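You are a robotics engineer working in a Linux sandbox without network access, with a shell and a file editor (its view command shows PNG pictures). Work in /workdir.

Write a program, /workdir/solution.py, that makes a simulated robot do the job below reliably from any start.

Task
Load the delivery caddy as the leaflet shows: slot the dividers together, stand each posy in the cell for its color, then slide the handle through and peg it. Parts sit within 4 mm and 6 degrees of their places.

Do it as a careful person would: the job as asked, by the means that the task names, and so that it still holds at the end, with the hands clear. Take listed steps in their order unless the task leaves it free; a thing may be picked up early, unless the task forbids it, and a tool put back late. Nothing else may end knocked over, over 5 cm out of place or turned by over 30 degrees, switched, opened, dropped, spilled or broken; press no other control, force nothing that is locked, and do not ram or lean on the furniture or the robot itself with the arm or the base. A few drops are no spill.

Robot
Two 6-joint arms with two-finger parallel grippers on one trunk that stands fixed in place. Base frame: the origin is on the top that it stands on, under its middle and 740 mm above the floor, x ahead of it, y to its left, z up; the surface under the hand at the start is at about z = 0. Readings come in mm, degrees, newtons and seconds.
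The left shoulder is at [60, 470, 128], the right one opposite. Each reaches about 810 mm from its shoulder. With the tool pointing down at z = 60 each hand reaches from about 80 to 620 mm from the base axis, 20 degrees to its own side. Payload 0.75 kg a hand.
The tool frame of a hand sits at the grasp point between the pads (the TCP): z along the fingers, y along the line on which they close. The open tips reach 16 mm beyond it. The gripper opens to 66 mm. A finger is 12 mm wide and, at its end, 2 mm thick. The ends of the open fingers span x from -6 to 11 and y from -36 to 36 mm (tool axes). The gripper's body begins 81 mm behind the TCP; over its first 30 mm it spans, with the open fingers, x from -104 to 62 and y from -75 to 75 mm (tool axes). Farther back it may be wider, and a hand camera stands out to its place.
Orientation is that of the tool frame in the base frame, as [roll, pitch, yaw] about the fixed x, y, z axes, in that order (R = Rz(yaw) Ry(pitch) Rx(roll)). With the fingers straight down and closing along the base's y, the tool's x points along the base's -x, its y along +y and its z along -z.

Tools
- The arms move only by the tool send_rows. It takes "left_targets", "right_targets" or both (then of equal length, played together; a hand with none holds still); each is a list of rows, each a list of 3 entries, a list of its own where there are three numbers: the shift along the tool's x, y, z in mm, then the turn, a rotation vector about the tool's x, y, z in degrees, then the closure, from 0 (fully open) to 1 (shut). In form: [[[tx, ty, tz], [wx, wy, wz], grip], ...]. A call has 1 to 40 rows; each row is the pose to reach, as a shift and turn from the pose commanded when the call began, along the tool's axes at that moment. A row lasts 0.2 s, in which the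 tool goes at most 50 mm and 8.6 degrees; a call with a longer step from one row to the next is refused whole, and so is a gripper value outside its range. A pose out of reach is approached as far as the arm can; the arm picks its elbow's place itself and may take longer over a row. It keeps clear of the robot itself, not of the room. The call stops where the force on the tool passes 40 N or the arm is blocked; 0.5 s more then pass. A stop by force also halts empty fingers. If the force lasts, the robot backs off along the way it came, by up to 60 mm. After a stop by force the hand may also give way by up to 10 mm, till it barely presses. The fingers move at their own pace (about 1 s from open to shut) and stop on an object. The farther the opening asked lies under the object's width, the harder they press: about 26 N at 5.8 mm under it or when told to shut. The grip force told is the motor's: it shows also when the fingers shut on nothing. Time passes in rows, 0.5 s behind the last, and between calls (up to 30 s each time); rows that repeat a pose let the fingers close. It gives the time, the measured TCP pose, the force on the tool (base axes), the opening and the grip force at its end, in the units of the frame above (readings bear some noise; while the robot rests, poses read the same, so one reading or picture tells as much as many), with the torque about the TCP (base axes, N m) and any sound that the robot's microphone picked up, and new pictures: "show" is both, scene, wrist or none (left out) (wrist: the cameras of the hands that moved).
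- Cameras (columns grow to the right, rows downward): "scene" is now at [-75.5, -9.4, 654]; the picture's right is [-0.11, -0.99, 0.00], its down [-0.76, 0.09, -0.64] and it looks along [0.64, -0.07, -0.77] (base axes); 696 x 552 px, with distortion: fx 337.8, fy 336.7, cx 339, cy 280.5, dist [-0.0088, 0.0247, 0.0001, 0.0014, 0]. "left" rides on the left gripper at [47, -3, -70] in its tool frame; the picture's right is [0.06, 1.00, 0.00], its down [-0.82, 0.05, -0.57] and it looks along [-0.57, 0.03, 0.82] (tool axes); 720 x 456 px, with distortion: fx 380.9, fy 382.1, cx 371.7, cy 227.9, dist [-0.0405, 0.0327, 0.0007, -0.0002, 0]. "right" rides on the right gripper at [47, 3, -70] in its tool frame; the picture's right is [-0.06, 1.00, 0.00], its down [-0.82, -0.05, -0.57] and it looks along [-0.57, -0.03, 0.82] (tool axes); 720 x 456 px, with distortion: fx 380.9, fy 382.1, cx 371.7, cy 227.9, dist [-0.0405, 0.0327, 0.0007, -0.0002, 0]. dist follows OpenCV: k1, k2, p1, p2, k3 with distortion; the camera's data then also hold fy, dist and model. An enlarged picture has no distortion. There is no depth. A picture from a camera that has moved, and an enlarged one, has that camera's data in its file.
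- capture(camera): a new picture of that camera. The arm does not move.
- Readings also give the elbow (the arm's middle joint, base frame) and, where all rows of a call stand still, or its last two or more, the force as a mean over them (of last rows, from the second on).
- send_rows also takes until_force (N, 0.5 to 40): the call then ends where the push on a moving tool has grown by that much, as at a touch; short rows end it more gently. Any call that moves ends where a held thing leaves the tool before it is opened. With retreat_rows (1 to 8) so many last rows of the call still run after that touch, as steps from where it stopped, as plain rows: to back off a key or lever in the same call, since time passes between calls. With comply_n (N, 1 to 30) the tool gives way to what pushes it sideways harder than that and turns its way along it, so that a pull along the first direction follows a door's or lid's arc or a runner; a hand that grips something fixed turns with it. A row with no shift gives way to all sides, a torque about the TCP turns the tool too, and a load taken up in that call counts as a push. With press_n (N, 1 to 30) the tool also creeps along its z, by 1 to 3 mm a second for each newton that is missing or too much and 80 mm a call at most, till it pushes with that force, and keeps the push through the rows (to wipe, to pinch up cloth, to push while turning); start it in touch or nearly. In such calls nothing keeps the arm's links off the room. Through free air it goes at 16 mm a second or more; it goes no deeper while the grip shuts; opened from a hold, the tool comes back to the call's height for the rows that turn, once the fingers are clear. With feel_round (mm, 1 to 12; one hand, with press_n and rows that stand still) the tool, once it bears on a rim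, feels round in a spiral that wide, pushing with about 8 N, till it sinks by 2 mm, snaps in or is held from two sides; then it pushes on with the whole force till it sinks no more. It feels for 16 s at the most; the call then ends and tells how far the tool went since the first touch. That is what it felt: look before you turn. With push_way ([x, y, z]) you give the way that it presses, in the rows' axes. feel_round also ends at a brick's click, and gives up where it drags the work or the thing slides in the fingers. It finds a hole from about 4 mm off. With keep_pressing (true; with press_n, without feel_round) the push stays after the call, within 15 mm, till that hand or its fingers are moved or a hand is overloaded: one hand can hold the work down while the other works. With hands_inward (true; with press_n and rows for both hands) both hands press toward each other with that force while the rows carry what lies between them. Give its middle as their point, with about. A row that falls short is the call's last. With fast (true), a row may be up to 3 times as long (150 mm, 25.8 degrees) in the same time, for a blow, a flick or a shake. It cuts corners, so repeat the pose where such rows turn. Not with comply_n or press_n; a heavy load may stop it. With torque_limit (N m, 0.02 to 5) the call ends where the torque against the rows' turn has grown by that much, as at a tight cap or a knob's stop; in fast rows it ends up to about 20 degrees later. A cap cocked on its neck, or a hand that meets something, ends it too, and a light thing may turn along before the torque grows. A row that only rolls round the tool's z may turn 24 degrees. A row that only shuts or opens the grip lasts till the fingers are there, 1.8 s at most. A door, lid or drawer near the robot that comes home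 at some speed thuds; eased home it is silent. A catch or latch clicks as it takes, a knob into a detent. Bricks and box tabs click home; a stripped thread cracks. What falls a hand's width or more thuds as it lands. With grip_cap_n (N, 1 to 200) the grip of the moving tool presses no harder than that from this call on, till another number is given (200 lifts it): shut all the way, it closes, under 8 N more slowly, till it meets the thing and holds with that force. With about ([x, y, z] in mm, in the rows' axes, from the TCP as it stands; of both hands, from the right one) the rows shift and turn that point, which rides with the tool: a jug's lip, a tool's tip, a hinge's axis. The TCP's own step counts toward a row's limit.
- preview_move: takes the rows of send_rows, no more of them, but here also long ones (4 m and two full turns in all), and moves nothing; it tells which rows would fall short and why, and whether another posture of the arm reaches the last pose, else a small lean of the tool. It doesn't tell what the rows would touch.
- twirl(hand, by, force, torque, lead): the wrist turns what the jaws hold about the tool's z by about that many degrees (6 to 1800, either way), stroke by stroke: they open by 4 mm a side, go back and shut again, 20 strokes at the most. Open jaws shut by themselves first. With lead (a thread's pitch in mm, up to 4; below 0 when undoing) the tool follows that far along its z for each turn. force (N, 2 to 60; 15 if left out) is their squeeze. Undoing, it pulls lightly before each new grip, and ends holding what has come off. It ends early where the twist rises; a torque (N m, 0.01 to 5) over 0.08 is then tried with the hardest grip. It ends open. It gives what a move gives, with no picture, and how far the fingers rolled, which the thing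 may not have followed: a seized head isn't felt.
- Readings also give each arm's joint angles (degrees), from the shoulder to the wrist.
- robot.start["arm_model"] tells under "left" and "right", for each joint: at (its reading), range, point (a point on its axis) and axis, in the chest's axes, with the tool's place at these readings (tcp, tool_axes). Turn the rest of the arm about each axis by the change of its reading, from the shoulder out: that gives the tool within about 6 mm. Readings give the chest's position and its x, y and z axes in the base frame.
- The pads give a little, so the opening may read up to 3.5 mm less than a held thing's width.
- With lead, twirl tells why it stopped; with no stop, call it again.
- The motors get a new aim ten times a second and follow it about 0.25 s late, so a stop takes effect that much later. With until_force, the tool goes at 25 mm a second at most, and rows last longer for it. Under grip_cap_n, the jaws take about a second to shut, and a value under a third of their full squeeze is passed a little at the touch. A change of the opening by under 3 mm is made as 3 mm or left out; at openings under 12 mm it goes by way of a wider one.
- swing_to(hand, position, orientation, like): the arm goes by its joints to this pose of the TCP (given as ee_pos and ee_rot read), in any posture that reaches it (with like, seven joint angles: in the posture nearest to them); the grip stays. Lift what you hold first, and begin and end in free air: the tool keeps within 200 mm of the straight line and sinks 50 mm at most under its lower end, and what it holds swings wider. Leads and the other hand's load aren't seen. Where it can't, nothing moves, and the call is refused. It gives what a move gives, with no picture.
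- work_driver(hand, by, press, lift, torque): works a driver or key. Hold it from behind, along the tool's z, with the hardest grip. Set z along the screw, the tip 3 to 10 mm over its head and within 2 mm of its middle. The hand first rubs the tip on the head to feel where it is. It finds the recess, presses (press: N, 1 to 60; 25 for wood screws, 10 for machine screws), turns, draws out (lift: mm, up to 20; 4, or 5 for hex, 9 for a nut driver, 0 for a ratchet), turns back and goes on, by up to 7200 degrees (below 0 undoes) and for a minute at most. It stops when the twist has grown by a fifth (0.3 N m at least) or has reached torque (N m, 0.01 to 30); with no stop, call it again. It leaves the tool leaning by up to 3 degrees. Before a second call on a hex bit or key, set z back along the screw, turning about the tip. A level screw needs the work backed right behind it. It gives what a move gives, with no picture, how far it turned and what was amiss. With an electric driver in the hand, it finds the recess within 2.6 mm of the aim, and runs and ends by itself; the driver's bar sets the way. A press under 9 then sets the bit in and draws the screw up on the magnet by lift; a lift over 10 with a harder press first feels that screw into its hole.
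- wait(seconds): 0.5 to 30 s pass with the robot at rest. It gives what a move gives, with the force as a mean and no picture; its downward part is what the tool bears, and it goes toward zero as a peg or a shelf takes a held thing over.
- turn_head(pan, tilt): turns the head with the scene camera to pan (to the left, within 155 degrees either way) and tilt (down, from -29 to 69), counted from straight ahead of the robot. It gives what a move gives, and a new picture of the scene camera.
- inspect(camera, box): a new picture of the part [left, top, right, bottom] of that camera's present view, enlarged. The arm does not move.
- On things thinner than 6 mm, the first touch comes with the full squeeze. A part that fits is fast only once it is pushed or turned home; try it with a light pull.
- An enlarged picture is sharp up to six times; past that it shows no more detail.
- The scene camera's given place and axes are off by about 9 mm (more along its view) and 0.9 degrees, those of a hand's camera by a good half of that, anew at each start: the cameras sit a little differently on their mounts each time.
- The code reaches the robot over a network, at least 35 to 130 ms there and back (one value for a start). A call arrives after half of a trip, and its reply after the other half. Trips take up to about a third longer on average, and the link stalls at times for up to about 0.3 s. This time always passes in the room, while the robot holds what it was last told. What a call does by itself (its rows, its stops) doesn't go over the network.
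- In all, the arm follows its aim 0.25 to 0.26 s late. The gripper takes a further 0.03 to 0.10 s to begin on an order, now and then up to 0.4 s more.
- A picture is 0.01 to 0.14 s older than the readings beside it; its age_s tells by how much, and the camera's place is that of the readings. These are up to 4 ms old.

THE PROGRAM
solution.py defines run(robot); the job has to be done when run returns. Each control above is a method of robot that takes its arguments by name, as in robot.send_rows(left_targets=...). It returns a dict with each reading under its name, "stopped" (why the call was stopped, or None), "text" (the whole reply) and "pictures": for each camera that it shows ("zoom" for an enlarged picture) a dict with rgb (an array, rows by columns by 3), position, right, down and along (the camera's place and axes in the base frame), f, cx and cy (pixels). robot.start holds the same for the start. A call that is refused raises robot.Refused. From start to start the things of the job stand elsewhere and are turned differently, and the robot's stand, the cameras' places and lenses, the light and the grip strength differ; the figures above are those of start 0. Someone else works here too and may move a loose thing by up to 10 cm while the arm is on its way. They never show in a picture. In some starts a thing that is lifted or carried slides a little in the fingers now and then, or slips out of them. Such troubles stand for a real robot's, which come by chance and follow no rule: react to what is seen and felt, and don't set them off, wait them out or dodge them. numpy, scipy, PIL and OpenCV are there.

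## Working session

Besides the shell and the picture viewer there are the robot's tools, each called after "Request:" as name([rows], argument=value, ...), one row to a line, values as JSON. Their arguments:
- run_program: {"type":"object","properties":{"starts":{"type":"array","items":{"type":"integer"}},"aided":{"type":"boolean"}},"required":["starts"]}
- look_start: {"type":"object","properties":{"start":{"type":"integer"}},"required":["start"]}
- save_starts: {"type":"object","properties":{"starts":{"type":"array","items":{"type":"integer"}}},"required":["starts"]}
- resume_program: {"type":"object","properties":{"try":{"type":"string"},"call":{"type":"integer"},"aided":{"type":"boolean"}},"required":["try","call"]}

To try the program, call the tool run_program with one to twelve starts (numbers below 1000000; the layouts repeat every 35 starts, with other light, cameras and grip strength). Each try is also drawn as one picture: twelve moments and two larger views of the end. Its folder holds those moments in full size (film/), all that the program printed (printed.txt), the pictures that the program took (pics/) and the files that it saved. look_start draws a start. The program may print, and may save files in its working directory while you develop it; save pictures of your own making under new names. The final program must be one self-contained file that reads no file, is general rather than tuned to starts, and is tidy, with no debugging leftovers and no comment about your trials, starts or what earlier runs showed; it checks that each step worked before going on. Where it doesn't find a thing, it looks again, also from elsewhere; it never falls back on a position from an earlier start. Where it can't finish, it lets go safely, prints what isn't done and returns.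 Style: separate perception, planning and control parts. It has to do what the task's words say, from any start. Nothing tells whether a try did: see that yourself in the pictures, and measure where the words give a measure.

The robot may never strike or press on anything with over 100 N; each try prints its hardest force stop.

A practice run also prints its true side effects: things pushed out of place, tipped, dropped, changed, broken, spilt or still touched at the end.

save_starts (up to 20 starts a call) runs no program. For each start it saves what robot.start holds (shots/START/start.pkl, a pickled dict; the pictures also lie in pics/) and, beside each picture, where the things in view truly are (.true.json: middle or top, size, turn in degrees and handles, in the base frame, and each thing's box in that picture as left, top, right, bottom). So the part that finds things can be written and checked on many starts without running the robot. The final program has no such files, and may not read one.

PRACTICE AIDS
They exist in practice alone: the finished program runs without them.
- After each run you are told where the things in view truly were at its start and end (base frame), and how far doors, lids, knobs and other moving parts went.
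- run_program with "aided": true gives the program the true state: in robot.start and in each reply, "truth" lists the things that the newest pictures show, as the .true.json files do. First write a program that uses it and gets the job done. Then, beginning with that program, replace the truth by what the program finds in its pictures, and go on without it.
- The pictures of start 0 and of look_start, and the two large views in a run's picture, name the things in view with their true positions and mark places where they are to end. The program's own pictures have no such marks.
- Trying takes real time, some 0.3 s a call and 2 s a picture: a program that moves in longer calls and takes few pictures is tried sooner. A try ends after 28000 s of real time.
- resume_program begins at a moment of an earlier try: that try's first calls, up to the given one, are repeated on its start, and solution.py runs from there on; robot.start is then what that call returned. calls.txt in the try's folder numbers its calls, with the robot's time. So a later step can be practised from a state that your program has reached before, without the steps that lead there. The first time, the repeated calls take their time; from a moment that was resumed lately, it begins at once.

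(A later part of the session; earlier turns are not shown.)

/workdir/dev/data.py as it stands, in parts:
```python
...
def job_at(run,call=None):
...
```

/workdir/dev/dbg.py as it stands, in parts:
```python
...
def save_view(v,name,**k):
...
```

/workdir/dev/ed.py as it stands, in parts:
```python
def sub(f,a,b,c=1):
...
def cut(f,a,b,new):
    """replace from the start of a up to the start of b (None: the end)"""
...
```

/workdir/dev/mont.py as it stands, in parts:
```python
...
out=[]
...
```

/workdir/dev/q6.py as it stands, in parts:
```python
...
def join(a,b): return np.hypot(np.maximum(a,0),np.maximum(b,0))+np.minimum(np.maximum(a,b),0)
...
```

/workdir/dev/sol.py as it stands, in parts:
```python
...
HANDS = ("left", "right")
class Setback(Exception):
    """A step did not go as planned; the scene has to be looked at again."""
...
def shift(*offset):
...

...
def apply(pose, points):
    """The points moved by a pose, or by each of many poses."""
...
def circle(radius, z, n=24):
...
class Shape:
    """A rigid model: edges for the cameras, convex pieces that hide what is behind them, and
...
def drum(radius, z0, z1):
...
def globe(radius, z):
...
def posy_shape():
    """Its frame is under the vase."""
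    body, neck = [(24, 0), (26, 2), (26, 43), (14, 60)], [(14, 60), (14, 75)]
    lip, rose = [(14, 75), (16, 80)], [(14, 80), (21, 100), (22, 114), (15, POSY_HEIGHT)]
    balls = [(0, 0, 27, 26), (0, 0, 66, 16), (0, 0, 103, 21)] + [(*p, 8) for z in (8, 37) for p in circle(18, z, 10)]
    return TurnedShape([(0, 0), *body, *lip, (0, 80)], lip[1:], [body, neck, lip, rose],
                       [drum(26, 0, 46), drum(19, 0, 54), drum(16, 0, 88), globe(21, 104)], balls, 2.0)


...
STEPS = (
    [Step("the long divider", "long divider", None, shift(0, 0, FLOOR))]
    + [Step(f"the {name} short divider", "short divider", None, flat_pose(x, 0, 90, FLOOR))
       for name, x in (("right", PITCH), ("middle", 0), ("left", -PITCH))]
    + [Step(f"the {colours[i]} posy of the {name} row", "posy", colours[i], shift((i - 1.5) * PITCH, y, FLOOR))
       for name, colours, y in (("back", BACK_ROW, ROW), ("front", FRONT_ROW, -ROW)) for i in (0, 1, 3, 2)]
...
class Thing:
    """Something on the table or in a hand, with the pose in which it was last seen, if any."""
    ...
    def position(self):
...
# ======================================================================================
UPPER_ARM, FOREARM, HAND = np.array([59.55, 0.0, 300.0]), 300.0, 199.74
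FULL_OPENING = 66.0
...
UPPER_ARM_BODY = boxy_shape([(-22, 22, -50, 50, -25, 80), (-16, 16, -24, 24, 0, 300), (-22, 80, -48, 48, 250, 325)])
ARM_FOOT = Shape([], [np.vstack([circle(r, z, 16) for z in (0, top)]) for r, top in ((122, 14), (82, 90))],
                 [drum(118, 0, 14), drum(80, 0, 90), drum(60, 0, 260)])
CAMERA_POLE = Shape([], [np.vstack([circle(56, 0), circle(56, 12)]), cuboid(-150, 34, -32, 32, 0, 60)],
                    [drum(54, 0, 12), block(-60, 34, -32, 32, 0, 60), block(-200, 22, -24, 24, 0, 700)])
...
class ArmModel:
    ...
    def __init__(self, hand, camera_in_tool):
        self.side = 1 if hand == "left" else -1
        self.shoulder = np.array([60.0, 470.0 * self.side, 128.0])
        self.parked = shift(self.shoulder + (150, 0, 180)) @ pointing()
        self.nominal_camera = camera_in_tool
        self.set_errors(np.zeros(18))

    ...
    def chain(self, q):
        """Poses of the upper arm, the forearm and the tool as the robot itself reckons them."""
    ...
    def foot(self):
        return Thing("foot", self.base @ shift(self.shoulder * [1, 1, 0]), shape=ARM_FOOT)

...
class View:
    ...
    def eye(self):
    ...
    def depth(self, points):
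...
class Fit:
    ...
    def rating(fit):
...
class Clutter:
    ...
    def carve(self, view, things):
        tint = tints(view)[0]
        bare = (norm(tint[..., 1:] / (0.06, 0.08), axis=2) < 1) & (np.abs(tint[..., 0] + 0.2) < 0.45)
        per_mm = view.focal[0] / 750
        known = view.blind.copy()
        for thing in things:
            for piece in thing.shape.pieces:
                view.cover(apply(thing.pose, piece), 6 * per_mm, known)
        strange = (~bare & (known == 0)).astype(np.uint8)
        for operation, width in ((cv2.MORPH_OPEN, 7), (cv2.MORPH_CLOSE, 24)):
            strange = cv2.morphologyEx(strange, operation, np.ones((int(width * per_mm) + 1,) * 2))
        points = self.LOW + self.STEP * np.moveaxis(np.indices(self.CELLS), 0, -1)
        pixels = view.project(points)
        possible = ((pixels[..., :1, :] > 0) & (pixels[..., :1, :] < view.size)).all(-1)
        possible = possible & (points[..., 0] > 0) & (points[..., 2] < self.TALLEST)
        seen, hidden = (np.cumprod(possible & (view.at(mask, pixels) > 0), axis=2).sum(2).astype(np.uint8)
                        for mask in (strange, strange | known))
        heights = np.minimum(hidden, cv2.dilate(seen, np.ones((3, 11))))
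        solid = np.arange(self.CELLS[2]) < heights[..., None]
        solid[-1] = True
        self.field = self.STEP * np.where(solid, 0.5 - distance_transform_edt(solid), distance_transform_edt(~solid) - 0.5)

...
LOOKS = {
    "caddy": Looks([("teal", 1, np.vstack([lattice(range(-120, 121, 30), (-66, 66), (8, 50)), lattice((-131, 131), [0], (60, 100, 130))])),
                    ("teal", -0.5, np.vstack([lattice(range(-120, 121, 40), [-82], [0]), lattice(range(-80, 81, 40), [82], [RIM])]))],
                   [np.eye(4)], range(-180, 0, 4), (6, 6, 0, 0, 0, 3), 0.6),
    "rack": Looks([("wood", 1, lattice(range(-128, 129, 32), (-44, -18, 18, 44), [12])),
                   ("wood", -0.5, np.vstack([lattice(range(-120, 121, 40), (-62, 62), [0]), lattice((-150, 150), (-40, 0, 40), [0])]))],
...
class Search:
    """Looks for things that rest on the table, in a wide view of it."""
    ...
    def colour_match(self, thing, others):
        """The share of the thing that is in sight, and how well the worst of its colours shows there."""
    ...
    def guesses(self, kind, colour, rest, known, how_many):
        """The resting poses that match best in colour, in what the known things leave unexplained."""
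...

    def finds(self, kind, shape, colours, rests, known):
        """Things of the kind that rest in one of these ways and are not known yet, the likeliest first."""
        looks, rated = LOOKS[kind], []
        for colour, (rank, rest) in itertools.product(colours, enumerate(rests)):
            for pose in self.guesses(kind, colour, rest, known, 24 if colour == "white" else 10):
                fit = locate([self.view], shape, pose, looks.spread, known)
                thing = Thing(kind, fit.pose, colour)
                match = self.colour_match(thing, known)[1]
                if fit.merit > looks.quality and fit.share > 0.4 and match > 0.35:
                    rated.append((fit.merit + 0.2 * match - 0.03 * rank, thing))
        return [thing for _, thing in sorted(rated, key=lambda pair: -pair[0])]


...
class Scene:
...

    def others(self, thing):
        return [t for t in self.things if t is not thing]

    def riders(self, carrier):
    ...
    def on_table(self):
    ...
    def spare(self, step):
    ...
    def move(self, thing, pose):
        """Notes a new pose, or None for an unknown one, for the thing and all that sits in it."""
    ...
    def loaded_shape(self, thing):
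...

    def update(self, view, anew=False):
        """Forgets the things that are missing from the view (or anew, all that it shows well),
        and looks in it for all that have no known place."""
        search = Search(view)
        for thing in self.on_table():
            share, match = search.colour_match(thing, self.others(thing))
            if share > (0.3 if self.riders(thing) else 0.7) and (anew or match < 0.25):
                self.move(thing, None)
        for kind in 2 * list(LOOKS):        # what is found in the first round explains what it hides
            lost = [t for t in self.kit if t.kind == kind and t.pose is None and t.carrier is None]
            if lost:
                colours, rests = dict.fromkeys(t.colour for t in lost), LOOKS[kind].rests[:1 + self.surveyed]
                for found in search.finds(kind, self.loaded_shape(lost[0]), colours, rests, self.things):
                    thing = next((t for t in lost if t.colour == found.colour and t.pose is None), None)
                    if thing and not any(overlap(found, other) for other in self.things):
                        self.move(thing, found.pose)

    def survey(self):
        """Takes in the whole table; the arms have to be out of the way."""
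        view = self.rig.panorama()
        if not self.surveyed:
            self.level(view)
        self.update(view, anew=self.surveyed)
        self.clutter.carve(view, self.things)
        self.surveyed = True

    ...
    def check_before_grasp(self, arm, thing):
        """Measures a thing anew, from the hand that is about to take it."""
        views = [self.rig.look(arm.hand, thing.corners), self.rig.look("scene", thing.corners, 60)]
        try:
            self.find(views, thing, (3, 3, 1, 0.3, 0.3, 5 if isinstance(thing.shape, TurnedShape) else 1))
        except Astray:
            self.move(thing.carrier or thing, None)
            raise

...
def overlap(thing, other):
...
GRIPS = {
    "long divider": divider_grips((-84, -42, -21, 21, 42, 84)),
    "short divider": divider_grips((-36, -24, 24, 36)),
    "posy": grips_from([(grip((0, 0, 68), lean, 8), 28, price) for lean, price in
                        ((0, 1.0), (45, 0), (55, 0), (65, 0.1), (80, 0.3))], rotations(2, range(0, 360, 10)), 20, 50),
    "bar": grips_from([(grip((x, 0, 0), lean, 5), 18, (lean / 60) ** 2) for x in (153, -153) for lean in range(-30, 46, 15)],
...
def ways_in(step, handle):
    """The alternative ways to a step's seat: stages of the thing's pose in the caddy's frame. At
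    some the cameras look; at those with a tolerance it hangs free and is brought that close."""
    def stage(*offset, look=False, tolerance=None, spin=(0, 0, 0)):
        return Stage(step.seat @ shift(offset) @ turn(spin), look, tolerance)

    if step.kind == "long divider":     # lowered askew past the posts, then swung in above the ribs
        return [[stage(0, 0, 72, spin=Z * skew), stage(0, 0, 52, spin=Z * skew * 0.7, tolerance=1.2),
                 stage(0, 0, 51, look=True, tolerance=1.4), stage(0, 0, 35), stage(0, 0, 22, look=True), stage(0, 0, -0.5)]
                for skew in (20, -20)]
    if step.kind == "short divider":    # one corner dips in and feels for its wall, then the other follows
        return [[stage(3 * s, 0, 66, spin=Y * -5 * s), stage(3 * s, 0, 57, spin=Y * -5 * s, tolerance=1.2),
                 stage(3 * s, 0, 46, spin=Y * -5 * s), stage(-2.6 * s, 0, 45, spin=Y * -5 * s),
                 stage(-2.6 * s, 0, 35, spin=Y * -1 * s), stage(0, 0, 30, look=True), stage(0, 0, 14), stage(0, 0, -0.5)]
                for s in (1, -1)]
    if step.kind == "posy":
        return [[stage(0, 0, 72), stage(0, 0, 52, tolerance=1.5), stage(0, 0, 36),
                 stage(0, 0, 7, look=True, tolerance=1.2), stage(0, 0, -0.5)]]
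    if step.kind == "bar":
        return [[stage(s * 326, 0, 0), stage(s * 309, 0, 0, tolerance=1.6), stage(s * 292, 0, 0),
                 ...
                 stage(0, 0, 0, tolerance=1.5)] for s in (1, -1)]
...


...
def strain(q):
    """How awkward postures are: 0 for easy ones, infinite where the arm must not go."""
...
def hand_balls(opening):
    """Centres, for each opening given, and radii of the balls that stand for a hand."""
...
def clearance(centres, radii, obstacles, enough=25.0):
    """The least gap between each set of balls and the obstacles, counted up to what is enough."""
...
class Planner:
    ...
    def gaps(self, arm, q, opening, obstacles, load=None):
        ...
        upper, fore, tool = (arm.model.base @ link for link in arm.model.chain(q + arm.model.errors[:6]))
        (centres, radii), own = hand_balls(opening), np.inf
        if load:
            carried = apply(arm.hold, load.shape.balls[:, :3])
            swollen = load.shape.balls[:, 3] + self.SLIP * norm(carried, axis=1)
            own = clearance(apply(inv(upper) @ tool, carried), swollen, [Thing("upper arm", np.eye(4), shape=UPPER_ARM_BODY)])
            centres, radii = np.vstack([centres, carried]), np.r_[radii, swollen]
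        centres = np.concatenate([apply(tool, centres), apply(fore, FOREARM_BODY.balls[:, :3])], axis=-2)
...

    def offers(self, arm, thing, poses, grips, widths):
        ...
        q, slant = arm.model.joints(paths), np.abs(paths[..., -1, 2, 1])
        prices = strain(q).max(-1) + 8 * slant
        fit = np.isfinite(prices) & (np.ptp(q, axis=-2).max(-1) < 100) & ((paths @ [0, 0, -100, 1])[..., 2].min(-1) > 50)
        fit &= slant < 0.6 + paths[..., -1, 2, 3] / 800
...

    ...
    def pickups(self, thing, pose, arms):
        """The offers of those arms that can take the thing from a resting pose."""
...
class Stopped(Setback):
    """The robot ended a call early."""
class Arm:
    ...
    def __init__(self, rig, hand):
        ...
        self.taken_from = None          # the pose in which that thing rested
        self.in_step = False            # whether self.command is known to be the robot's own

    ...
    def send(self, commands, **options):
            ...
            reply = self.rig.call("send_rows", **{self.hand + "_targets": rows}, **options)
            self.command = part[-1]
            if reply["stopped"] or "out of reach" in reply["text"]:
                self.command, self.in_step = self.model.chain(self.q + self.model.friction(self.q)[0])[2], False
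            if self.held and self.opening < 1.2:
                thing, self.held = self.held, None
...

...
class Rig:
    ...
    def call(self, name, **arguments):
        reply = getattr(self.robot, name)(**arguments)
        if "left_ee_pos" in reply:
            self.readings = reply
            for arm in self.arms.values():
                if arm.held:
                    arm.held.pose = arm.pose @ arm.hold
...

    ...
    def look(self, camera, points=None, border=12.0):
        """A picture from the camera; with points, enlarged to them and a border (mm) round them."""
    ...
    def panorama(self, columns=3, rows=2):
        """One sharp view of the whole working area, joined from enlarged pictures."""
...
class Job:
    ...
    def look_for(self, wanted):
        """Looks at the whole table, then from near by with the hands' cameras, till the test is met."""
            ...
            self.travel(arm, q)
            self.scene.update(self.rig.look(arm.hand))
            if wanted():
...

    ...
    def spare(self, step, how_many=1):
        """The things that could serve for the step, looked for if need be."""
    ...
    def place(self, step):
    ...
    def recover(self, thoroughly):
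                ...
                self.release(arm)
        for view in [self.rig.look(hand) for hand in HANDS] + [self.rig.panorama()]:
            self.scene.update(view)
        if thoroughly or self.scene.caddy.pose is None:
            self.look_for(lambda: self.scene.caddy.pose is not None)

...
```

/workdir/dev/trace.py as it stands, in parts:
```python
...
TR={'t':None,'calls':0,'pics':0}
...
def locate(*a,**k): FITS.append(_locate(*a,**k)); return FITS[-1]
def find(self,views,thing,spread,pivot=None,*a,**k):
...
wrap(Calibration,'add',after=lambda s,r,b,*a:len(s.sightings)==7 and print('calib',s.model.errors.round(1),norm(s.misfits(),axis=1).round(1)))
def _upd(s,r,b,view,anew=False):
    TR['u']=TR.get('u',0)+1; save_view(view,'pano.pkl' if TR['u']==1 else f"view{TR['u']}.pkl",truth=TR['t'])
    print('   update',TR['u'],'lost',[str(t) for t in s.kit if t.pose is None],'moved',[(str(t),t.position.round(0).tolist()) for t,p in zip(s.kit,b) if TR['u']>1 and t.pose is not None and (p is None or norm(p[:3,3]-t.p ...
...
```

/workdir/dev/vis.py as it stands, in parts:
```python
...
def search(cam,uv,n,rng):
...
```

```bash
cd /workdir/runs && ls 016_start147/pics | grep png | tr '\n' ' ' | cut -c1-900; cd ../dev; cat > s1.py <<'E'
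import glob,re
for f in sorted(glob.glob('/workdir/runs/01[236]*/out.txt')):
    L=open(f).read().split('\n')
    for i,l in enumerate(L):
        if 'plan short' in l and 'Insert' in l:
            S=[]
            for m in L[i+2:i+14]:
                if 'plan' in m or '==' in m: break
                g=re.search(r'stage \[(.*?)\]',m); d=re.search(r'find short.* d \[(.*?)\]',m)
                if g: S.append(','.join(g[1].split()[:3]))
                elif d: S.append('D'+','.join(d[1].split()[3:5]))
                elif 'WIG' in m: S.append('W')
            print(f.split('/')[3][9:],' '.join(S[:7]))
E
python3 s1.py
```

```text
000_left.png 000_right.png 000_scene.png 006_scene.png 007_zoom.png 008_zoom.png 009_zoom.png 010_zoom.png 011_zoom.png 012_zoom.png 013_zoom.png 017_left.png 021_left.png 026_left.png 031_left.png 035_left.png 038_left.png 042_left.png 044_zoom.png 048_right.png 052_right.png 056_right.png 060_right.png 065_right.png 069_right.png 072_right.png 075_zoom.png 077_left.png 078_zoom.png 079_scene.png 086_zoom.png 087_left.png 088_zoom.png 093_zoom.png 094_left.png 095_zoom.png 101_zoom.png 102_left.png 103_zoom.png 108_zoom.png 109_left.png 110_zoom.png 113_zoom.png 114_zoom.png 115_scene.png 122_zoom.png 123_left.png 124_zoom.png 126_zoom.png 127_left.png 128_zoom.png 143_zoom.png 144_left.png 145_zoom.png 159_left.png 160_right.png 161_zoom.png 162_zoom.png 163_zoom.png 165_zoom.png 166_zoom.png 167_zoom.png 169_zoom.png 170_left.png 171_zoom.png 174_zoom.png 175_left.png 176_zoom.png 178
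106 0.4,0.,0.7 0.5,-0.9,-0.7 2.4,-1.1,0.4 2.2,-0.6,-0.8 D-0.1,0. 0.3,-1.1,-2.5 0.5,-1.3,4.
106 -0.,0.1,-0.8 -0.1,-0.7,-2. -2.1,0.2,-2.7 -1.8,-0.6,0.5 D-0.4,0. -0.5,0.2,0.3 0.9,-0.3,-0.8
106 -0.6,0.9,-0.2 0.7,-0.3,-0.2 -1.7,0.2,-1.2 -1.2,-0.5,3.2 D-0.3,-0.1 -0.1,0.6,-0. 0.6,0.6,1.1
108 -0.2,0.8,-0.4 0.2,-0.8,0.6 -2.2,-0.4,-1. -1.8,-1.1,1.5 D0.1,0.1 -0.6,-0.4,1.8 -0.5,-0.3,0.9
108 -0.2,0.1,-0.4 0.6,0.5,-1. -2.2,-0.7,-2.2 -2.2,-1.9,3.4 D-0.,0.1 -0.6,-0.8,-0.9 0.4,-0.,-0.3
108 1.,0.8,0.2 -0.9,-0.6,0.3 -3.4,-2.5,-1.1 W W
108 D1.2,4.7 -0.4,-0.7,-0. 0.8,0.3,-0.6 -1.9,0.2,-1.4 -1.7,-0.4,-2. D-0.8,0.3 0.2,0.1,0.2
137 0.2,0.5,0.2 0.5,0.6,0.2 2.1,-0.1,0.6 1.7,-0.2,0.9 D0.4,0.1 0.3,1.2,-1.1 0.6,0.4,-1.
137 0.7,0.2,0.5 -0.5,-0.5,-1. 1.8,1.2,-1.6 1.4,-0.3,3.2 D0.3,-0.3 0.4,-0.7,1.4 -0.3,0.6,-0.9
137 0.2,-0.6,-0.1 -0.,0.2,-0.4 -2.1,-2.,-0.7 -1.8,-0.9,3.4 D-0.2,-0.8 -0.8,0.3,-0.9 -0.7,1.3,-2.1
142 0.9,-0.8,1.1 -0.,-1.3,1.1 -2.1,-0.5,-1.7 -2.1,-1.,0.5 D-0.7,-0.2 -0.4,0.3,0.1 0.7,-0.2,0.6
142 -0.6,-0.9,-0.2 -0.1,1.1,0.1 -1.8,-0.6,-0. -1.6,-1.,1.2 D-0.7,0.1 -0.3,0.8,-0. 0.2,0.3,1.3
142 -0.4,0.2,0.5 -0.3,0.9,0.5 -1.8,-0.2,-0.3 -0.4,0.4,-1.5 D-0.9,0. -0.1,1.1,-0.1 0.9,0.7,0.8
145 -0.1,-0.6,0.4 -0.4,0.1,-1.3 -3.7,-0.2,-2. -0.8,-1.4,0.1 D-0.1,-0.1 -0.6,0.1,-1.2 -0.5,-0.,-0.9
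145 1.,0.2,-0.6 0.1,0.4,-1.2 2.4,0.5,-1.3 2.1,-0.1,-2.1 D-0.1,0.1 0.9,-0.5,-1.1 -0.3,0.1,-3.3
145 -0.1,-0.1,-0.6 -0.4,0.1,-0.4 -1.7,1.1,-1.3 -0.9,0.9,-0.8 D-0.2,-0.1 -0.8,0.4,-0.1 -0.9,0.4,-0.8
147 
147 1.5,-0.6,3.2 0.1,1.4,-1.4 5.4,3.1,-3.4 2.9,1.6,2.8 D-2.9,-7.5 -0.6,1.3,-1. -0.2,1.1,1.
147 D2.9,-28.6
147 0.1,0.1,-0.5 0.1,0.3,0.1 -1.8,-2.,-0.6 -1.8,-0.4,-1.2 D0.2,0.1 -0.6,0.1,-1. -0.2,-0.1,2.6
147 -0.2,0.7,-0.7 -0.1,-1.2,-0.1 -4.8,-4.3,-0.6 W W
147 -0.3,0.7,-1. 0.5,-0.1,-0.4 -1.8,-1.7,-0.8 -1.6,-1.7,4.2 D0.,0.4 0.8,0.2,-1.9 0.4,-0.1,-0.9
147 0.5,-0.6,0.4 -0.8,1.1,-0.6 -2.2,0.3,-1.9 -1.5,0.7,-1.5 D0.,-0.1 -0.7,0.3,-0.9 -0.3,0.3,-0.7
149 0.1,-1.,0.2 0.7,-0.6,1. 2.2,0.5,0.6 2.3,-0.7,-0.6 D0.3,-0. 0.7,-0.4,-1.1 0.4,-1.4,1.9
149 0.4,-0.4,-0.7 0.4,0.2,0.3 -2.1,-1.3,-0.8 -2.5,-0.6,1.5 D-0.1,-1.1 -0.3,0.8,-1. 0.6,0.4,-0.4
149 0.,0.3,-0.5 -0.2,0.2,0.2 -2.3,-0.1,-1.5 -1.5,-0.5,3.8 D-0.4,-0.1 0.3,0.4,-1. -0.3,0.1,-0.3
151 -0.6,0.8,-0.3 0.1,0.8,0.1 -2.1,-2.,0. -2.,-0.9,-0.8 D0.1,0.2 -0.8,0.,-0.5 0.1,-0.3,1.1
151 -0.7,-0.6,-0. 1.2,-0.5,-0.1 -2.5,-1.4,-0.9 -2.1,-1.1,0.1 D-0.1,-0.3 0.3,-0.7,0.7 -0.4,-0.1,-0.5
151 -0.3,0.3,0.4 -0.5,0.,-0.7 -0.6,-2.4,-0.4 W W 0.5,0.1,0.5 D-0.3,5.5
152 0.3,1.,0.2 -0.1,-1.1,0.2 -1.7,-0.7,0.4 -1.4,-0.8,3.9 D-0.3,0.1 -0.7,0.2,-0.9 -0.7,0.,0.3
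152 -0.5,0.8,-2.6 0.3,-0.2,0.8 -2.,-2.4,0.1 -1.2,-1.8,3.9 D0.2,0.3 0.7,-0.3,-0.6 0.6,0.7,-0.3
152 -0.1,0.1,0.7 0.4,-0.1,0.2 -2.,-0.7,-0.9 -1.1,0.5,-2.1 D0.1,-0. -0.4,0.8,-0.1 -0.6,1.,-0.
154 -0.2,-0.8,0.2 -0.9,0.2,-1.4 -4.,-1.2,-1.2 -0.8,-1.,2.5 D0.3,0.2 -0.5,-0.9,-0.4 -0.,-0.5,0.1
154 -0.4,0.4,0.1 -0.5,0.6,-0.5 2.7,1.2,-1.7 2.5,0.2,0.7 D-0.1,0.3 1.,0.6,-0.7 0.2,0.3,0.1
154 -0.1,0.6,-0.1 0.2,1.,-0.8 -1.5,-1.,-0.1 -0.4,0.9,0.9 D-0.5,0.1 -0.2,1.1,-0.9 0.5,1.3,0.3
158 -0.4,0.4,-0.5 0.3,0.2,-0.8 -2.2,-1.3,-1. -1.7,-1.3,-0.1 D0.1,0.1 -0.8,-0.5,-2. -0.3,-0.5,-0.9
158 0.4,0.7,-0.7 -0.4,0.3,0.3 2.4,0.4,-0.6 2.1,-0.8,1.2 D-0.1,0.2 0.7,0.1,-0.1 0.1,0.3,-0.4
158 0.4,-0.7,0.3 0.2,0.1,-0.2 -2.3,-0.8,-0.4 -1.3,0.1,1.4 D-0.3,-0.4 -0.,0.3,-1.2 0.7,0.5,-0.1
```

```bash
cd /workdir && python3 dev/mont.py 2 720 runs/016_start147/pics/{021_left,031_left,123_left,127_left}.png
```

```text
(no output)
```

View /workdir/dev/m.png

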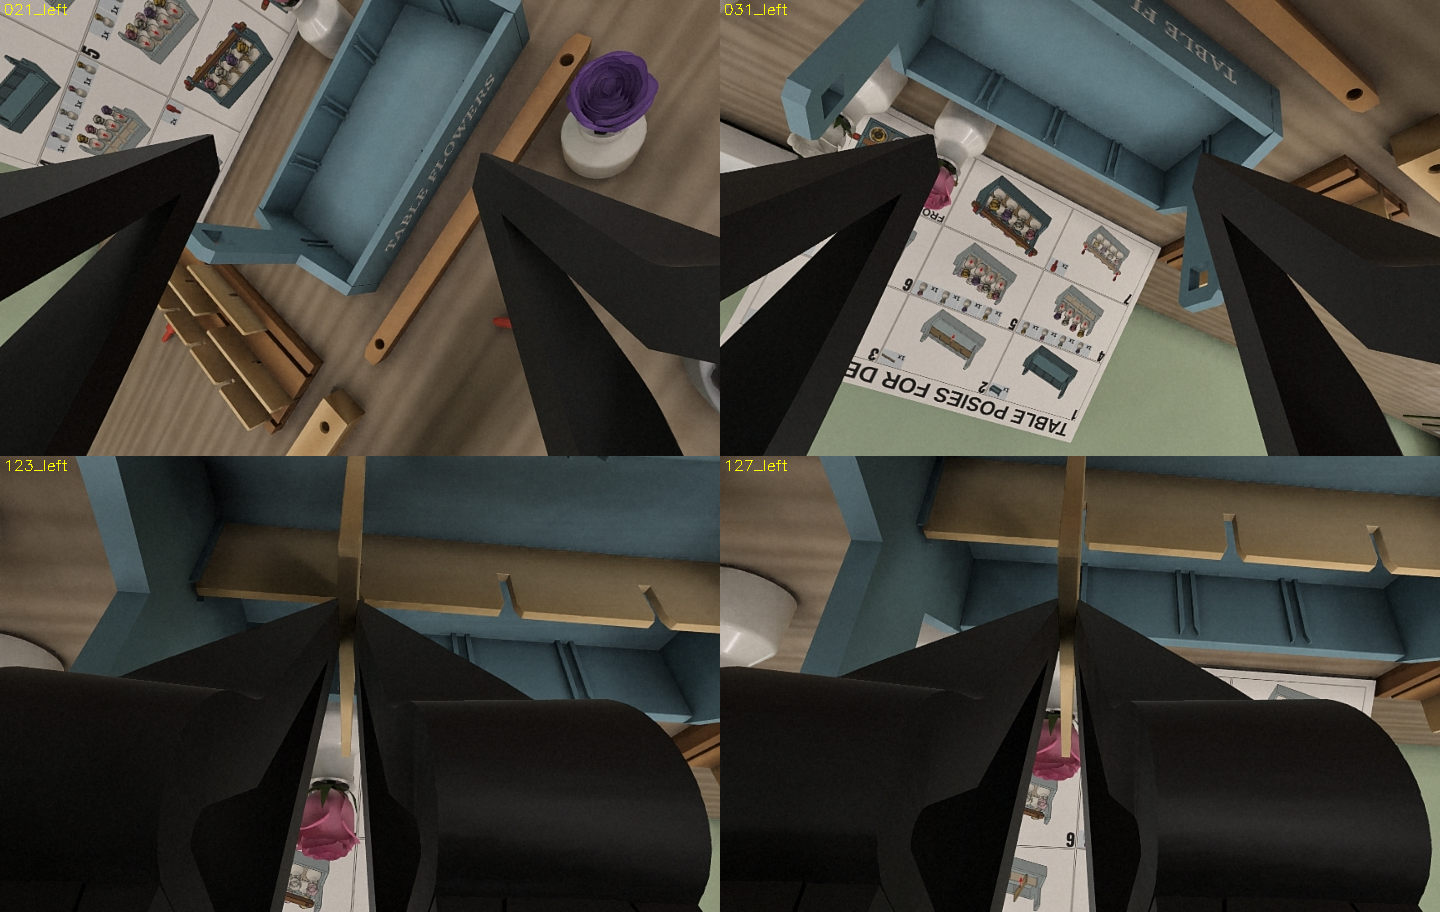

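```bash
cd /workdir/dev && cat q1.py; cat p7.py; cat p8.py; cat ed.py
```

```text
from data import *
import old_sol
R=[]
for run in sys.argv[1:]:
    job=job_at(run); sc=job.scene
    for f in sorted(glob.glob(f'/workdir/runs/{run}/pics/*_right.png')+glob.glob(f'/workdir/runs/{run}/pics/*_left.png')):
        hand=f.split('_')[-1][:-4]; d=json.load(open(f[:-3]+'json')); m=job.rig.arms[hand].model; tool=m.tool(m.joints_of_picture(told_pose(d)))
        for t in sc.kit:
            if t.kind=='posy' and t.pose is not None and norm(apply(inv(tool)@t.pose,68*Z)-(2.5,0,63))<6:
                v=job.rig.place_view(hand,View(pic(f),None))
                for p in hand_parts(tool,51)[:2]:
                    for pc in p.shape.pieces: v.cover(apply(p.pose,pc),8,v.blind)
                a=old_sol.locate([v],old_sol.SHAPES['posy'],t.pose,(3,3,1,.3,.3,5)); b=locate([v],t.shape,t.pose,(3,3,1,.3,.3,5))
                c=locate([v],t.shape,shift(30,25,0)@t.pose,(3,3,1,.3,.3,5))
                print(f'{a.quality:.2f}>{b.quality:.2f}({c.quality:.2f})',end=' ')
                o=Outline(v,t.shape,b.pose,b.pose,[]); g,s=v.nearest_edges(o.pixels,o.normals,6); L=apply(inv(b.pose),o.points)
                out=np.sign(((v.project(apply(b.pose,L*[1.02,1.02,1]))-o.pixels)*o.normals).sum(1)); R+=list(np.c_[L[:,2],g*out*v.depth(o.points)/v.focal[0],s])
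    print()
R=np.array(R)
for z in np.unique(R[:,0].round()):
    r=R[(R[:,0].round()==z)]; k=r[r[:,2]>0]
    if len(k)>5: print(f'{z:.0f}:{np.median(k[:,1]):.2f}/{len(k)/len(r):.1f}',end='  ')
"""detection on saved views, in their own frame: python3 p7.py RUNPAT [views] [all rests]"""
from data import *
class R:
    def held(s): return []
for f in sorted(glob.glob(f'/workdir/runs/{sys.argv[1]}/pano.pkl')):
    n=int(f.split('start')[1].split('/')[0]); T=things_of(json.load(open(f'/workdir/shots/{n%35}/pics/000_scene.true.json'))['things'])
    v,d=load_view(f); W=camera_from_caddy(v,T[0],[12,12,16,1.5,1.5,1.5]).pose@inv(v.pose)
    for k in (eval(sys.argv[2]) if len(sys.argv)>2 else [1]):
        v,d=load_view(f if k==1 else f.replace('pano',f'view{k}')); v.pose=W@v.pose
        t0=time.time(); sc=Scene(R()); sc.surveyed=len(sys.argv)>3; sc.update(v); out=[]; worst=0
        for th in sc.kit:
            if th.pose is None: out.append(f'-{th}') if k==1 else 0; continue
            d=min([norm(t.position-th.position) for t in T if str(t)==str(th)] or [0])
            if d>5: out.append(f'{th} off {d:.0f} {th.position.round(0)}')
            else: worst=max(worst,d); out.append(f'+{th}') if k>1 else 0
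        print(n,k,f'{worst:.1f}',out,f'{time.time()-t0:.1f}s',flush=True)
"""python3 p8.py RUN CALL views: colour match of known things, and re-finding each"""
from data import *
class R:
    def held(s): return []
run=sys.argv[1]; S,_=pickle.load(open(f'/workdir/runs/{run}/states.pkl','rb')); d=S[int(sys.argv[2])]
for k in eval(sys.argv[3]):
    sc=Scene(R()); sc.surveyed=True
    for t,(p,s,c) in zip(sc.kit,d['kit']): t.pose,t.seat,t.carrier=p,s,None if c is None else sc.kit[c]
    v,_=load_view(f'/workdir/runs/{run}/view{k}.pkl'); se=Search(v); out=[]; old={t:t.pose for t in sc.kit}
    M={t:se.colour_match(t,sc.others(t)) for t in sc.on_table()}
    for t in M:
        if t.kind!='caddy': sc.move(t,None)
    sc.update(v)
    for t in sc.kit:
        if t.carrier is None and (t in M and M[t][0]>.5 or t.pose is not None and t.kind!='caddy'): out.append(f"{t} {'%.1f/%.1f'%M[t] if t in M else ''} "+('LOST' if t.pose is None else f'{norm(t.position-old[t][:3,3]):.0f}mm' if old[t] is not None else str(t.position.round(0))))
    print(k,' | '.join(out),flush=True)
def sub(f,a,b,c=1):
    f='/workdir/dev/'+(f if '.' in f else 'src/'+f+'.py'); s=open(f).read(); assert a in s,(f,a); open(f,'w').write(s.replace(a,b,c))
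def cut(f,a,b,new):
    """replace from the start of a up to the start of b (None: the end)"""
    f='/workdir/dev/'+(f if '.' in f else 'src/'+f+'.py'); s=open(f).read(); i=s.index(a); j=len(s) if b is None else s.index(b,i+1); open(f,'w').write(s[:i]+new+s[j:])
```

```bash
cd /workdir/dev && python3 q1.py $(cd ../runs; ls -d 01[236]*) 2>&1 | tr '\n' ' ' | cut -c1-1800; cd ..; python3 dev/mont.py 1 1400 $(ls runs/016_start142/*lost.jpg | head -1) $(ls runs/016_start154/*lost.jpg | head -1)
```

```text
Traceback (most recent call last):   File "/workdir/dev/q1.py", line 5, in <module>     job=job_at(run); sc=job.scene   File "/workdir/dev/data.py", line 12, in job_at     S,field=pickle.load(open(f'/workdir/runs/{run}/states.pkl','rb')); d=S[min(S) if call is None else max(k for k in S if k<=call)]                         ~~~~^^^^^^^^^^^^^^^^^^^^^^^^^^^^^^^^^^^^^^^^ FileNotFoundError: [Errno 2] No such file or directory: '/workdir/runs/012_start102/states.pkl' 
```

View /workdir/dev/m.png

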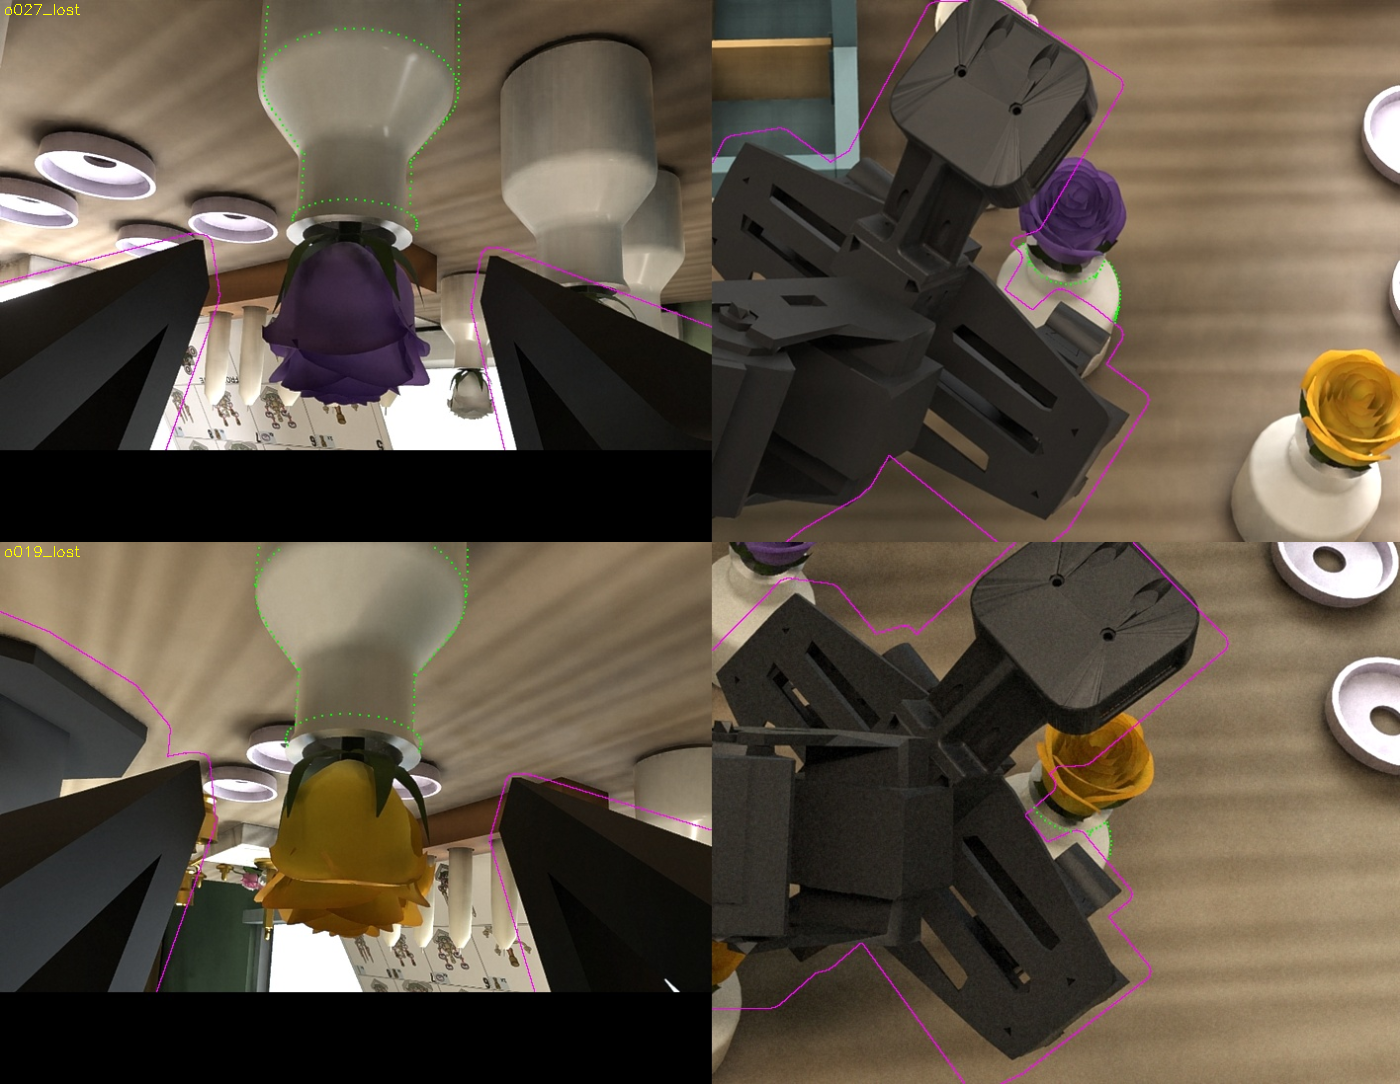

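```bash
cd /workdir/dev && python3 q1.py $(cd ../runs; ls -d 01[36]*) 2>&1 | tr '\n' ' ' | cut -c1-1800
```

```text
    0.66>0.65(0.26)       0.61>0.69(0.25) 0.61>0.67(0.22)   32:0.08/1.0  36:0.15/1.0  38:0.07/1.0  40:0.03/1.0  42:-0.13/1.0  43:-0.38/1.0  44:-0.38/1.0  46:-0.40/1.0  47:-0.49/1.0  49:-0.52/1.0  51:-0.55/1.0  52:-0.59/1.0  54:-0.60/1.0  56:-0.29/1.0  57:-0.55/1.0  60:0.31/1.0  61:0.17/1.0  63:0.08/1.0  65:-0.36/1.0  70:-0.29/1.0  72:0.10/1.0  74:-0.13/1.0  75:0.08/1.0  76:-0.20/1.0  79:-0.33/1.0  80:-0.06/1.0  
```

```bash
cd /workdir/dev && cat > /tmp/e.py <<'E'
from ed import *
sub('b_kit','[(24, 0), (26, 2), (26, 43), (14, 60)], [(14, 60), (14, 75)]','[(24, 0), (26, 2), (26, 42), (14, 59)], [(14, 59), (14, 75)]')
cut('c_robot','ARM_FOOT = ','CAMERA_POLE','''ARM_FOOT = Shape([], [np.vstack([circle(82, z, 16) for z in (0, 90)])], [drum(108, 0, 4), drum(80, 0, 90), drum(60, 0, 260)])
FOOT_GUARD = Shape([], ARM_FOOT.pieces, [drum(96, 0, 80) + globe(18, 0)])     # the robot keeps its hand out of this
''')
sub('c_robot','''        self.nominal_camera = camera_in_tool
''','''        self.guard = Thing("guard", shift(self.shoulder * [1, 1, 0]), shape=FOOT_GUARD)
        self.nominal_camera = camera_in_tool
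''')
sub('c_robot','''self.base @ shift(self.shoulder * [1, 1, 0]), shape=ARM_FOOT)''','''self.base @ self.guard.pose, shape=ARM_FOOT)''')
sub('c_robot','''self.shoulder = np.array([60.0, 470.0 * self.side, 128.0])''','''self.shoulder = SHOULDER * (1, self.side, 1)''')
sub('c_robot','''UPPER_ARM, FOREARM, HAND =''','''SHOULDER = np.array([60.0, 470.0, 128.0])
UPPER_ARM, FOREARM, HAND =''')
sub('f_detect','''        possible = possible & (points[..., 0] > 0) & (points[..., 2] < self.TALLEST)
''','''        off_the_feet = norm(np.abs(points[..., :2]) - SHOULDER[:2], axis=-1) > 130
        possible = possible & off_the_feet & (points[..., 0] > 0) & (points[..., 2] < self.TALLEST)
''')
sub('g_plan','''        (centres, radii), own = hand_balls(opening), np.inf
        if load:''','''        centres, radii = hand_balls(opening)
        own = clearance(apply(arm.model.chain(q)[2], centres), radii, [arm.model.guard])
        if load:''')
sub('g_plan','''            own = clearance(apply(inv(upper) @ tool, carried), swollen, [Thing("upper arm", np.eye(4), shape=UPPER_ARM_BODY)])
''','''            upper_arm = Thing("upper arm", np.eye(4), shape=UPPER_ARM_BODY)
            own = np.minimum(own, clearance(apply(inv(upper) @ tool, carried), swollen, [upper_arm]))
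''')
sub('g_plan','''        prices = strain(q).max(-1) + 8 * slant
''','''        prices = (strain(q) + sum(4 * np.exp(-(norm(q - stop, axis=-1) / 25) ** 2) for stop in arm.stops)).max(-1) + 8 * slant
''')
sub('h_control','''        self.in_step = False            # whether''','''        self.stops = []                 # joint readings at which the arm did not get on
        self.in_step = False            # whether''')
sub('h_control','''            if reply["stopped"] or "out of reach" in reply["text"]:
                raise Stopped(f"the {self.hand} arm stopped: {reply['stopped'] or 'out of reach'}")''','''            if stopped:
                self.stops.append(self.q)
                raise Stopped(f"the {self.hand} arm stopped: {stopped}")''')
sub('h_control','''            self.command = part[-1]
            if reply["stopped"] or "out of reach" in reply["text"]:
''','''            self.command = part[-1]
            stopped = reply["stopped"] or ("out of reach" if "out of reach" in reply["text"] else None)
            if stopped:
''')
sub('h_control','''        reply = getattr(self.robot, name)(**arguments)
''','''        try:
            reply = getattr(self.robot, name)(**arguments)
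        except self.robot.Refused as refusal:
            raise Setback(f"the robot refused: {refusal}") from refusal
''')
# several views at once
cut('f_find','    def finds(self',None,'''    def resolves(self, pose):
        """Whether the view is sharp enough to make out a thing there."""
        return 0 < self.view.depth(pose[:3, 3]) < 1.35 * self.view.focal[0]

    def finds(self, kind, shape, colours, rests, known):
        """Things of the kind that rest in one of these ways and are not known yet, each with a rating."""
        looks = LOOKS[kind]
        for colour, (rank, rest) in itertools.product(colours, enumerate(rests)):
            for pose in filter(self.resolves, self.guesses(kind, colour, rest, known, 24 if colour == "white" else 10)):
                fit = locate([self.view], shape, pose, looks.spread, known)
                thing = Thing(kind, fit.pose, colour)
                match = self.colour_match(thing, known)[1]
                if fit.merit > looks.quality and fit.share > 0.4 and match > 0.35:
                    yield fit.merit + 0.2 * match - 0.03 * rank, thing
''')
cut('f_scene','    def update(self','    def survey','''    def update(self, views, anew=False):
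        """Forgets the things that are missing from the views (or anew, all that they show well),
        and looks in them for all that have no known place."""
        searches = [Search(view) for view in views]
        for thing in self.on_table():
            seen = [search.colour_match(thing, self.others(thing)) for search in searches if search.resolves(thing.pose)]
            matches = [match for share, match in seen if share > (0.3 if self.riders(thing) else 0.7)]
            if matches and (anew or max(matches) < 0.25):
                self.move(thing, None)
        for kind in 2 * list(LOOKS):        # what is found in the first round explains what it hides
            lost = [t for t in self.lost() if t.kind == kind and t.carrier is None]
            colours, rests = dict.fromkeys(t.colour for t in lost), LOOKS[kind].rests[:1 + self.surveyed]
            rated = [pair for search in searches if lost
                     for pair in search.finds(kind, self.loaded_shape(lost[0]), colours, rests, self.things)]
            for _, found in sorted(rated, key=lambda pair: -pair[0]):
                thing = next((t for t in lost if t.colour == found.colour and t.pose is None), None)
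                if thing and not any(overlap(found, other) for other in self.things):
                    self.move(thing, found.pose)

''')
sub('f_scene','''    def others(self, thing):''','''    def lost(self):
        return [t for t in self.kit if t.pose is None]

    def others(self, thing):''')
sub('f_scene','self.update(view, anew','self.update([view], anew')
sub('f_scene','''            self.find(views, thing, (3, 3, 1, 0.3, 0.3, 5 if isinstance(thing.shape, TurnedShape) else 1))
''','''            self.find(views, thing, (3, 3, 1, 0.3, 0.3, spin), quality=quality)
''')
sub('f_scene','''thing.corners, 60)]
''','''thing.corners, 60)]
        spin, quality = (5, 0.46) if isinstance(thing.shape, TurnedShape) else (1, 0.6)
''')
sub('i_job','self.scene.update(self.rig.look(arm.hand))','self.scene.update([self.rig.look(arm.hand)])')
cut('i_job','        for view in [self.rig.look(hand)','            self.look_for(lambda: self.scene.caddy','''        self.scene.update([self.rig.look(hand) for hand in HANDS] + [self.rig.panorama()])
        if thoroughly or self.scene.lost():
''')
cut('g_plan','        return [[stage(3 * s, 0, 66','    if step.kind == "bar"','''        return [[stage(3 * s, 0, 66, spin=dip), stage(3 * s, 0, 57, spin=dip, tolerance=1.2), stage(2.5 * s, 0, 49, spin=dip),
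                 stage(0.3 * s, 0, 47.5, spin=dip, tolerance=1.1), stage(-2 * s, 0, 44, spin=dip),
                 stage(-2 * s, 0, 35, spin=dip / 5), stage(0, 0, 30, look=True), stage(0, 0, 14), stage(0, 0, -0.5)]
                for s, dip in ((1, -5 * Y), (-1, 5 * Y))]
    if step.kind == "posy":
        return [[stage(0, 0, 72), stage(0, 0, 52, tolerance=1.5), stage(0, 0, 36),
                 stage(0, 0, 4.5, look=True, tolerance=1.2), stage(0, 0, -0.5)]]
''')
sub('trace.py','''def _upd(s,r,b,view,anew=False):
    TR['u']=TR.get('u',0)+1; save_view(''','''def _upd(s,r,b,views,anew=False):
    for view in views: TR['u']=TR.get('u',0)+1; TR['u']<40 and save_view(''')
sub('p7.py','sc.update(v)','sc.update([v])'); sub('p8.py','sc.update(v)','sc.update([v])')
E
python3 /tmp/e.py 2>&1 || (cp /tmp/e.py _e.py && python3 _e.py); python3 build.py dbg.py; cat > q2.py <<'E'
from data import *
job=job_at('016_start145',500); pl=job.planner; pegs=job.scene.spare(STEPS[-1]); blk=job.scene.kit[2]; P0=blk.pose; G=GRIPS['peg']
def best(t):
    o=pl.pickups(t,t.pose,job.arms); return [(a.hand,round(float(v.prices.min()),1),int(np.isfinite(v.prices).sum())) for a,v in o.items()]
for p in pegs: print(p.position.round(),best(p))
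for d in ((0,40),(15,37),(28,28),(40,0),(20,-35),(0,-40),(500,0)):
    blk.pose=shift(*d,0)@P0; print(d,[best(p) for p in pegs])
job=job_at('016_start152',400); pl=job.planner
for t in job.scene.on_table():
    if t.kind in GRIPS: print(t,t.position.round(),best(t))
E
python3 q2.py
```

```text
Traceback (most recent call last):
  File "/tmp/e.py", line 1, in <module>
    from ed import *
ModuleNotFoundError: No module named 'ed'
[156. 359.   8.] [('left', 2.5, 12)]
[180. 406.   8.] []
(0, 40) [[('left', 2.5, 19)], [('left', 10.7, 8)]]
(15, 37) [[('left', 2.5, 19)], [('left', 2.7, 9)]]
(28, 28) [[('left', 2.5, 19)], [('left', 0.9, 15)]]
(40, 0) [[('left', 2.5, 19)], [('left', 0.9, 15)]]
(20, -35) [[('left', 2.5, 19)], [('left', 4.6, 5)]]
(0, -40) [[('left', 3.6, 5)], []]
(500, 0) [[('left', 2.5, 19)], [('left', 0.9, 16)]]
bar [168. -52.   9.] [('left', 0.0, 9), ('right', 0.0, 10)]
peg [112.  67.   8.] [('left', 0.0, 43), ('right', 0.0, 21)]
peg [114. 320.   8.] [('left', 0.6, 9)]
white posy [267.  20.  11.] [('left', 0.1, 20), ('right', 0.1, 23)]
purple posy [ -13. -338.    0.] [('right', 1.3, 45)]
yellow posy [ 129. -310.   -0.] [('left', 0.8, 3), ('right', 0.1, 83)]
```

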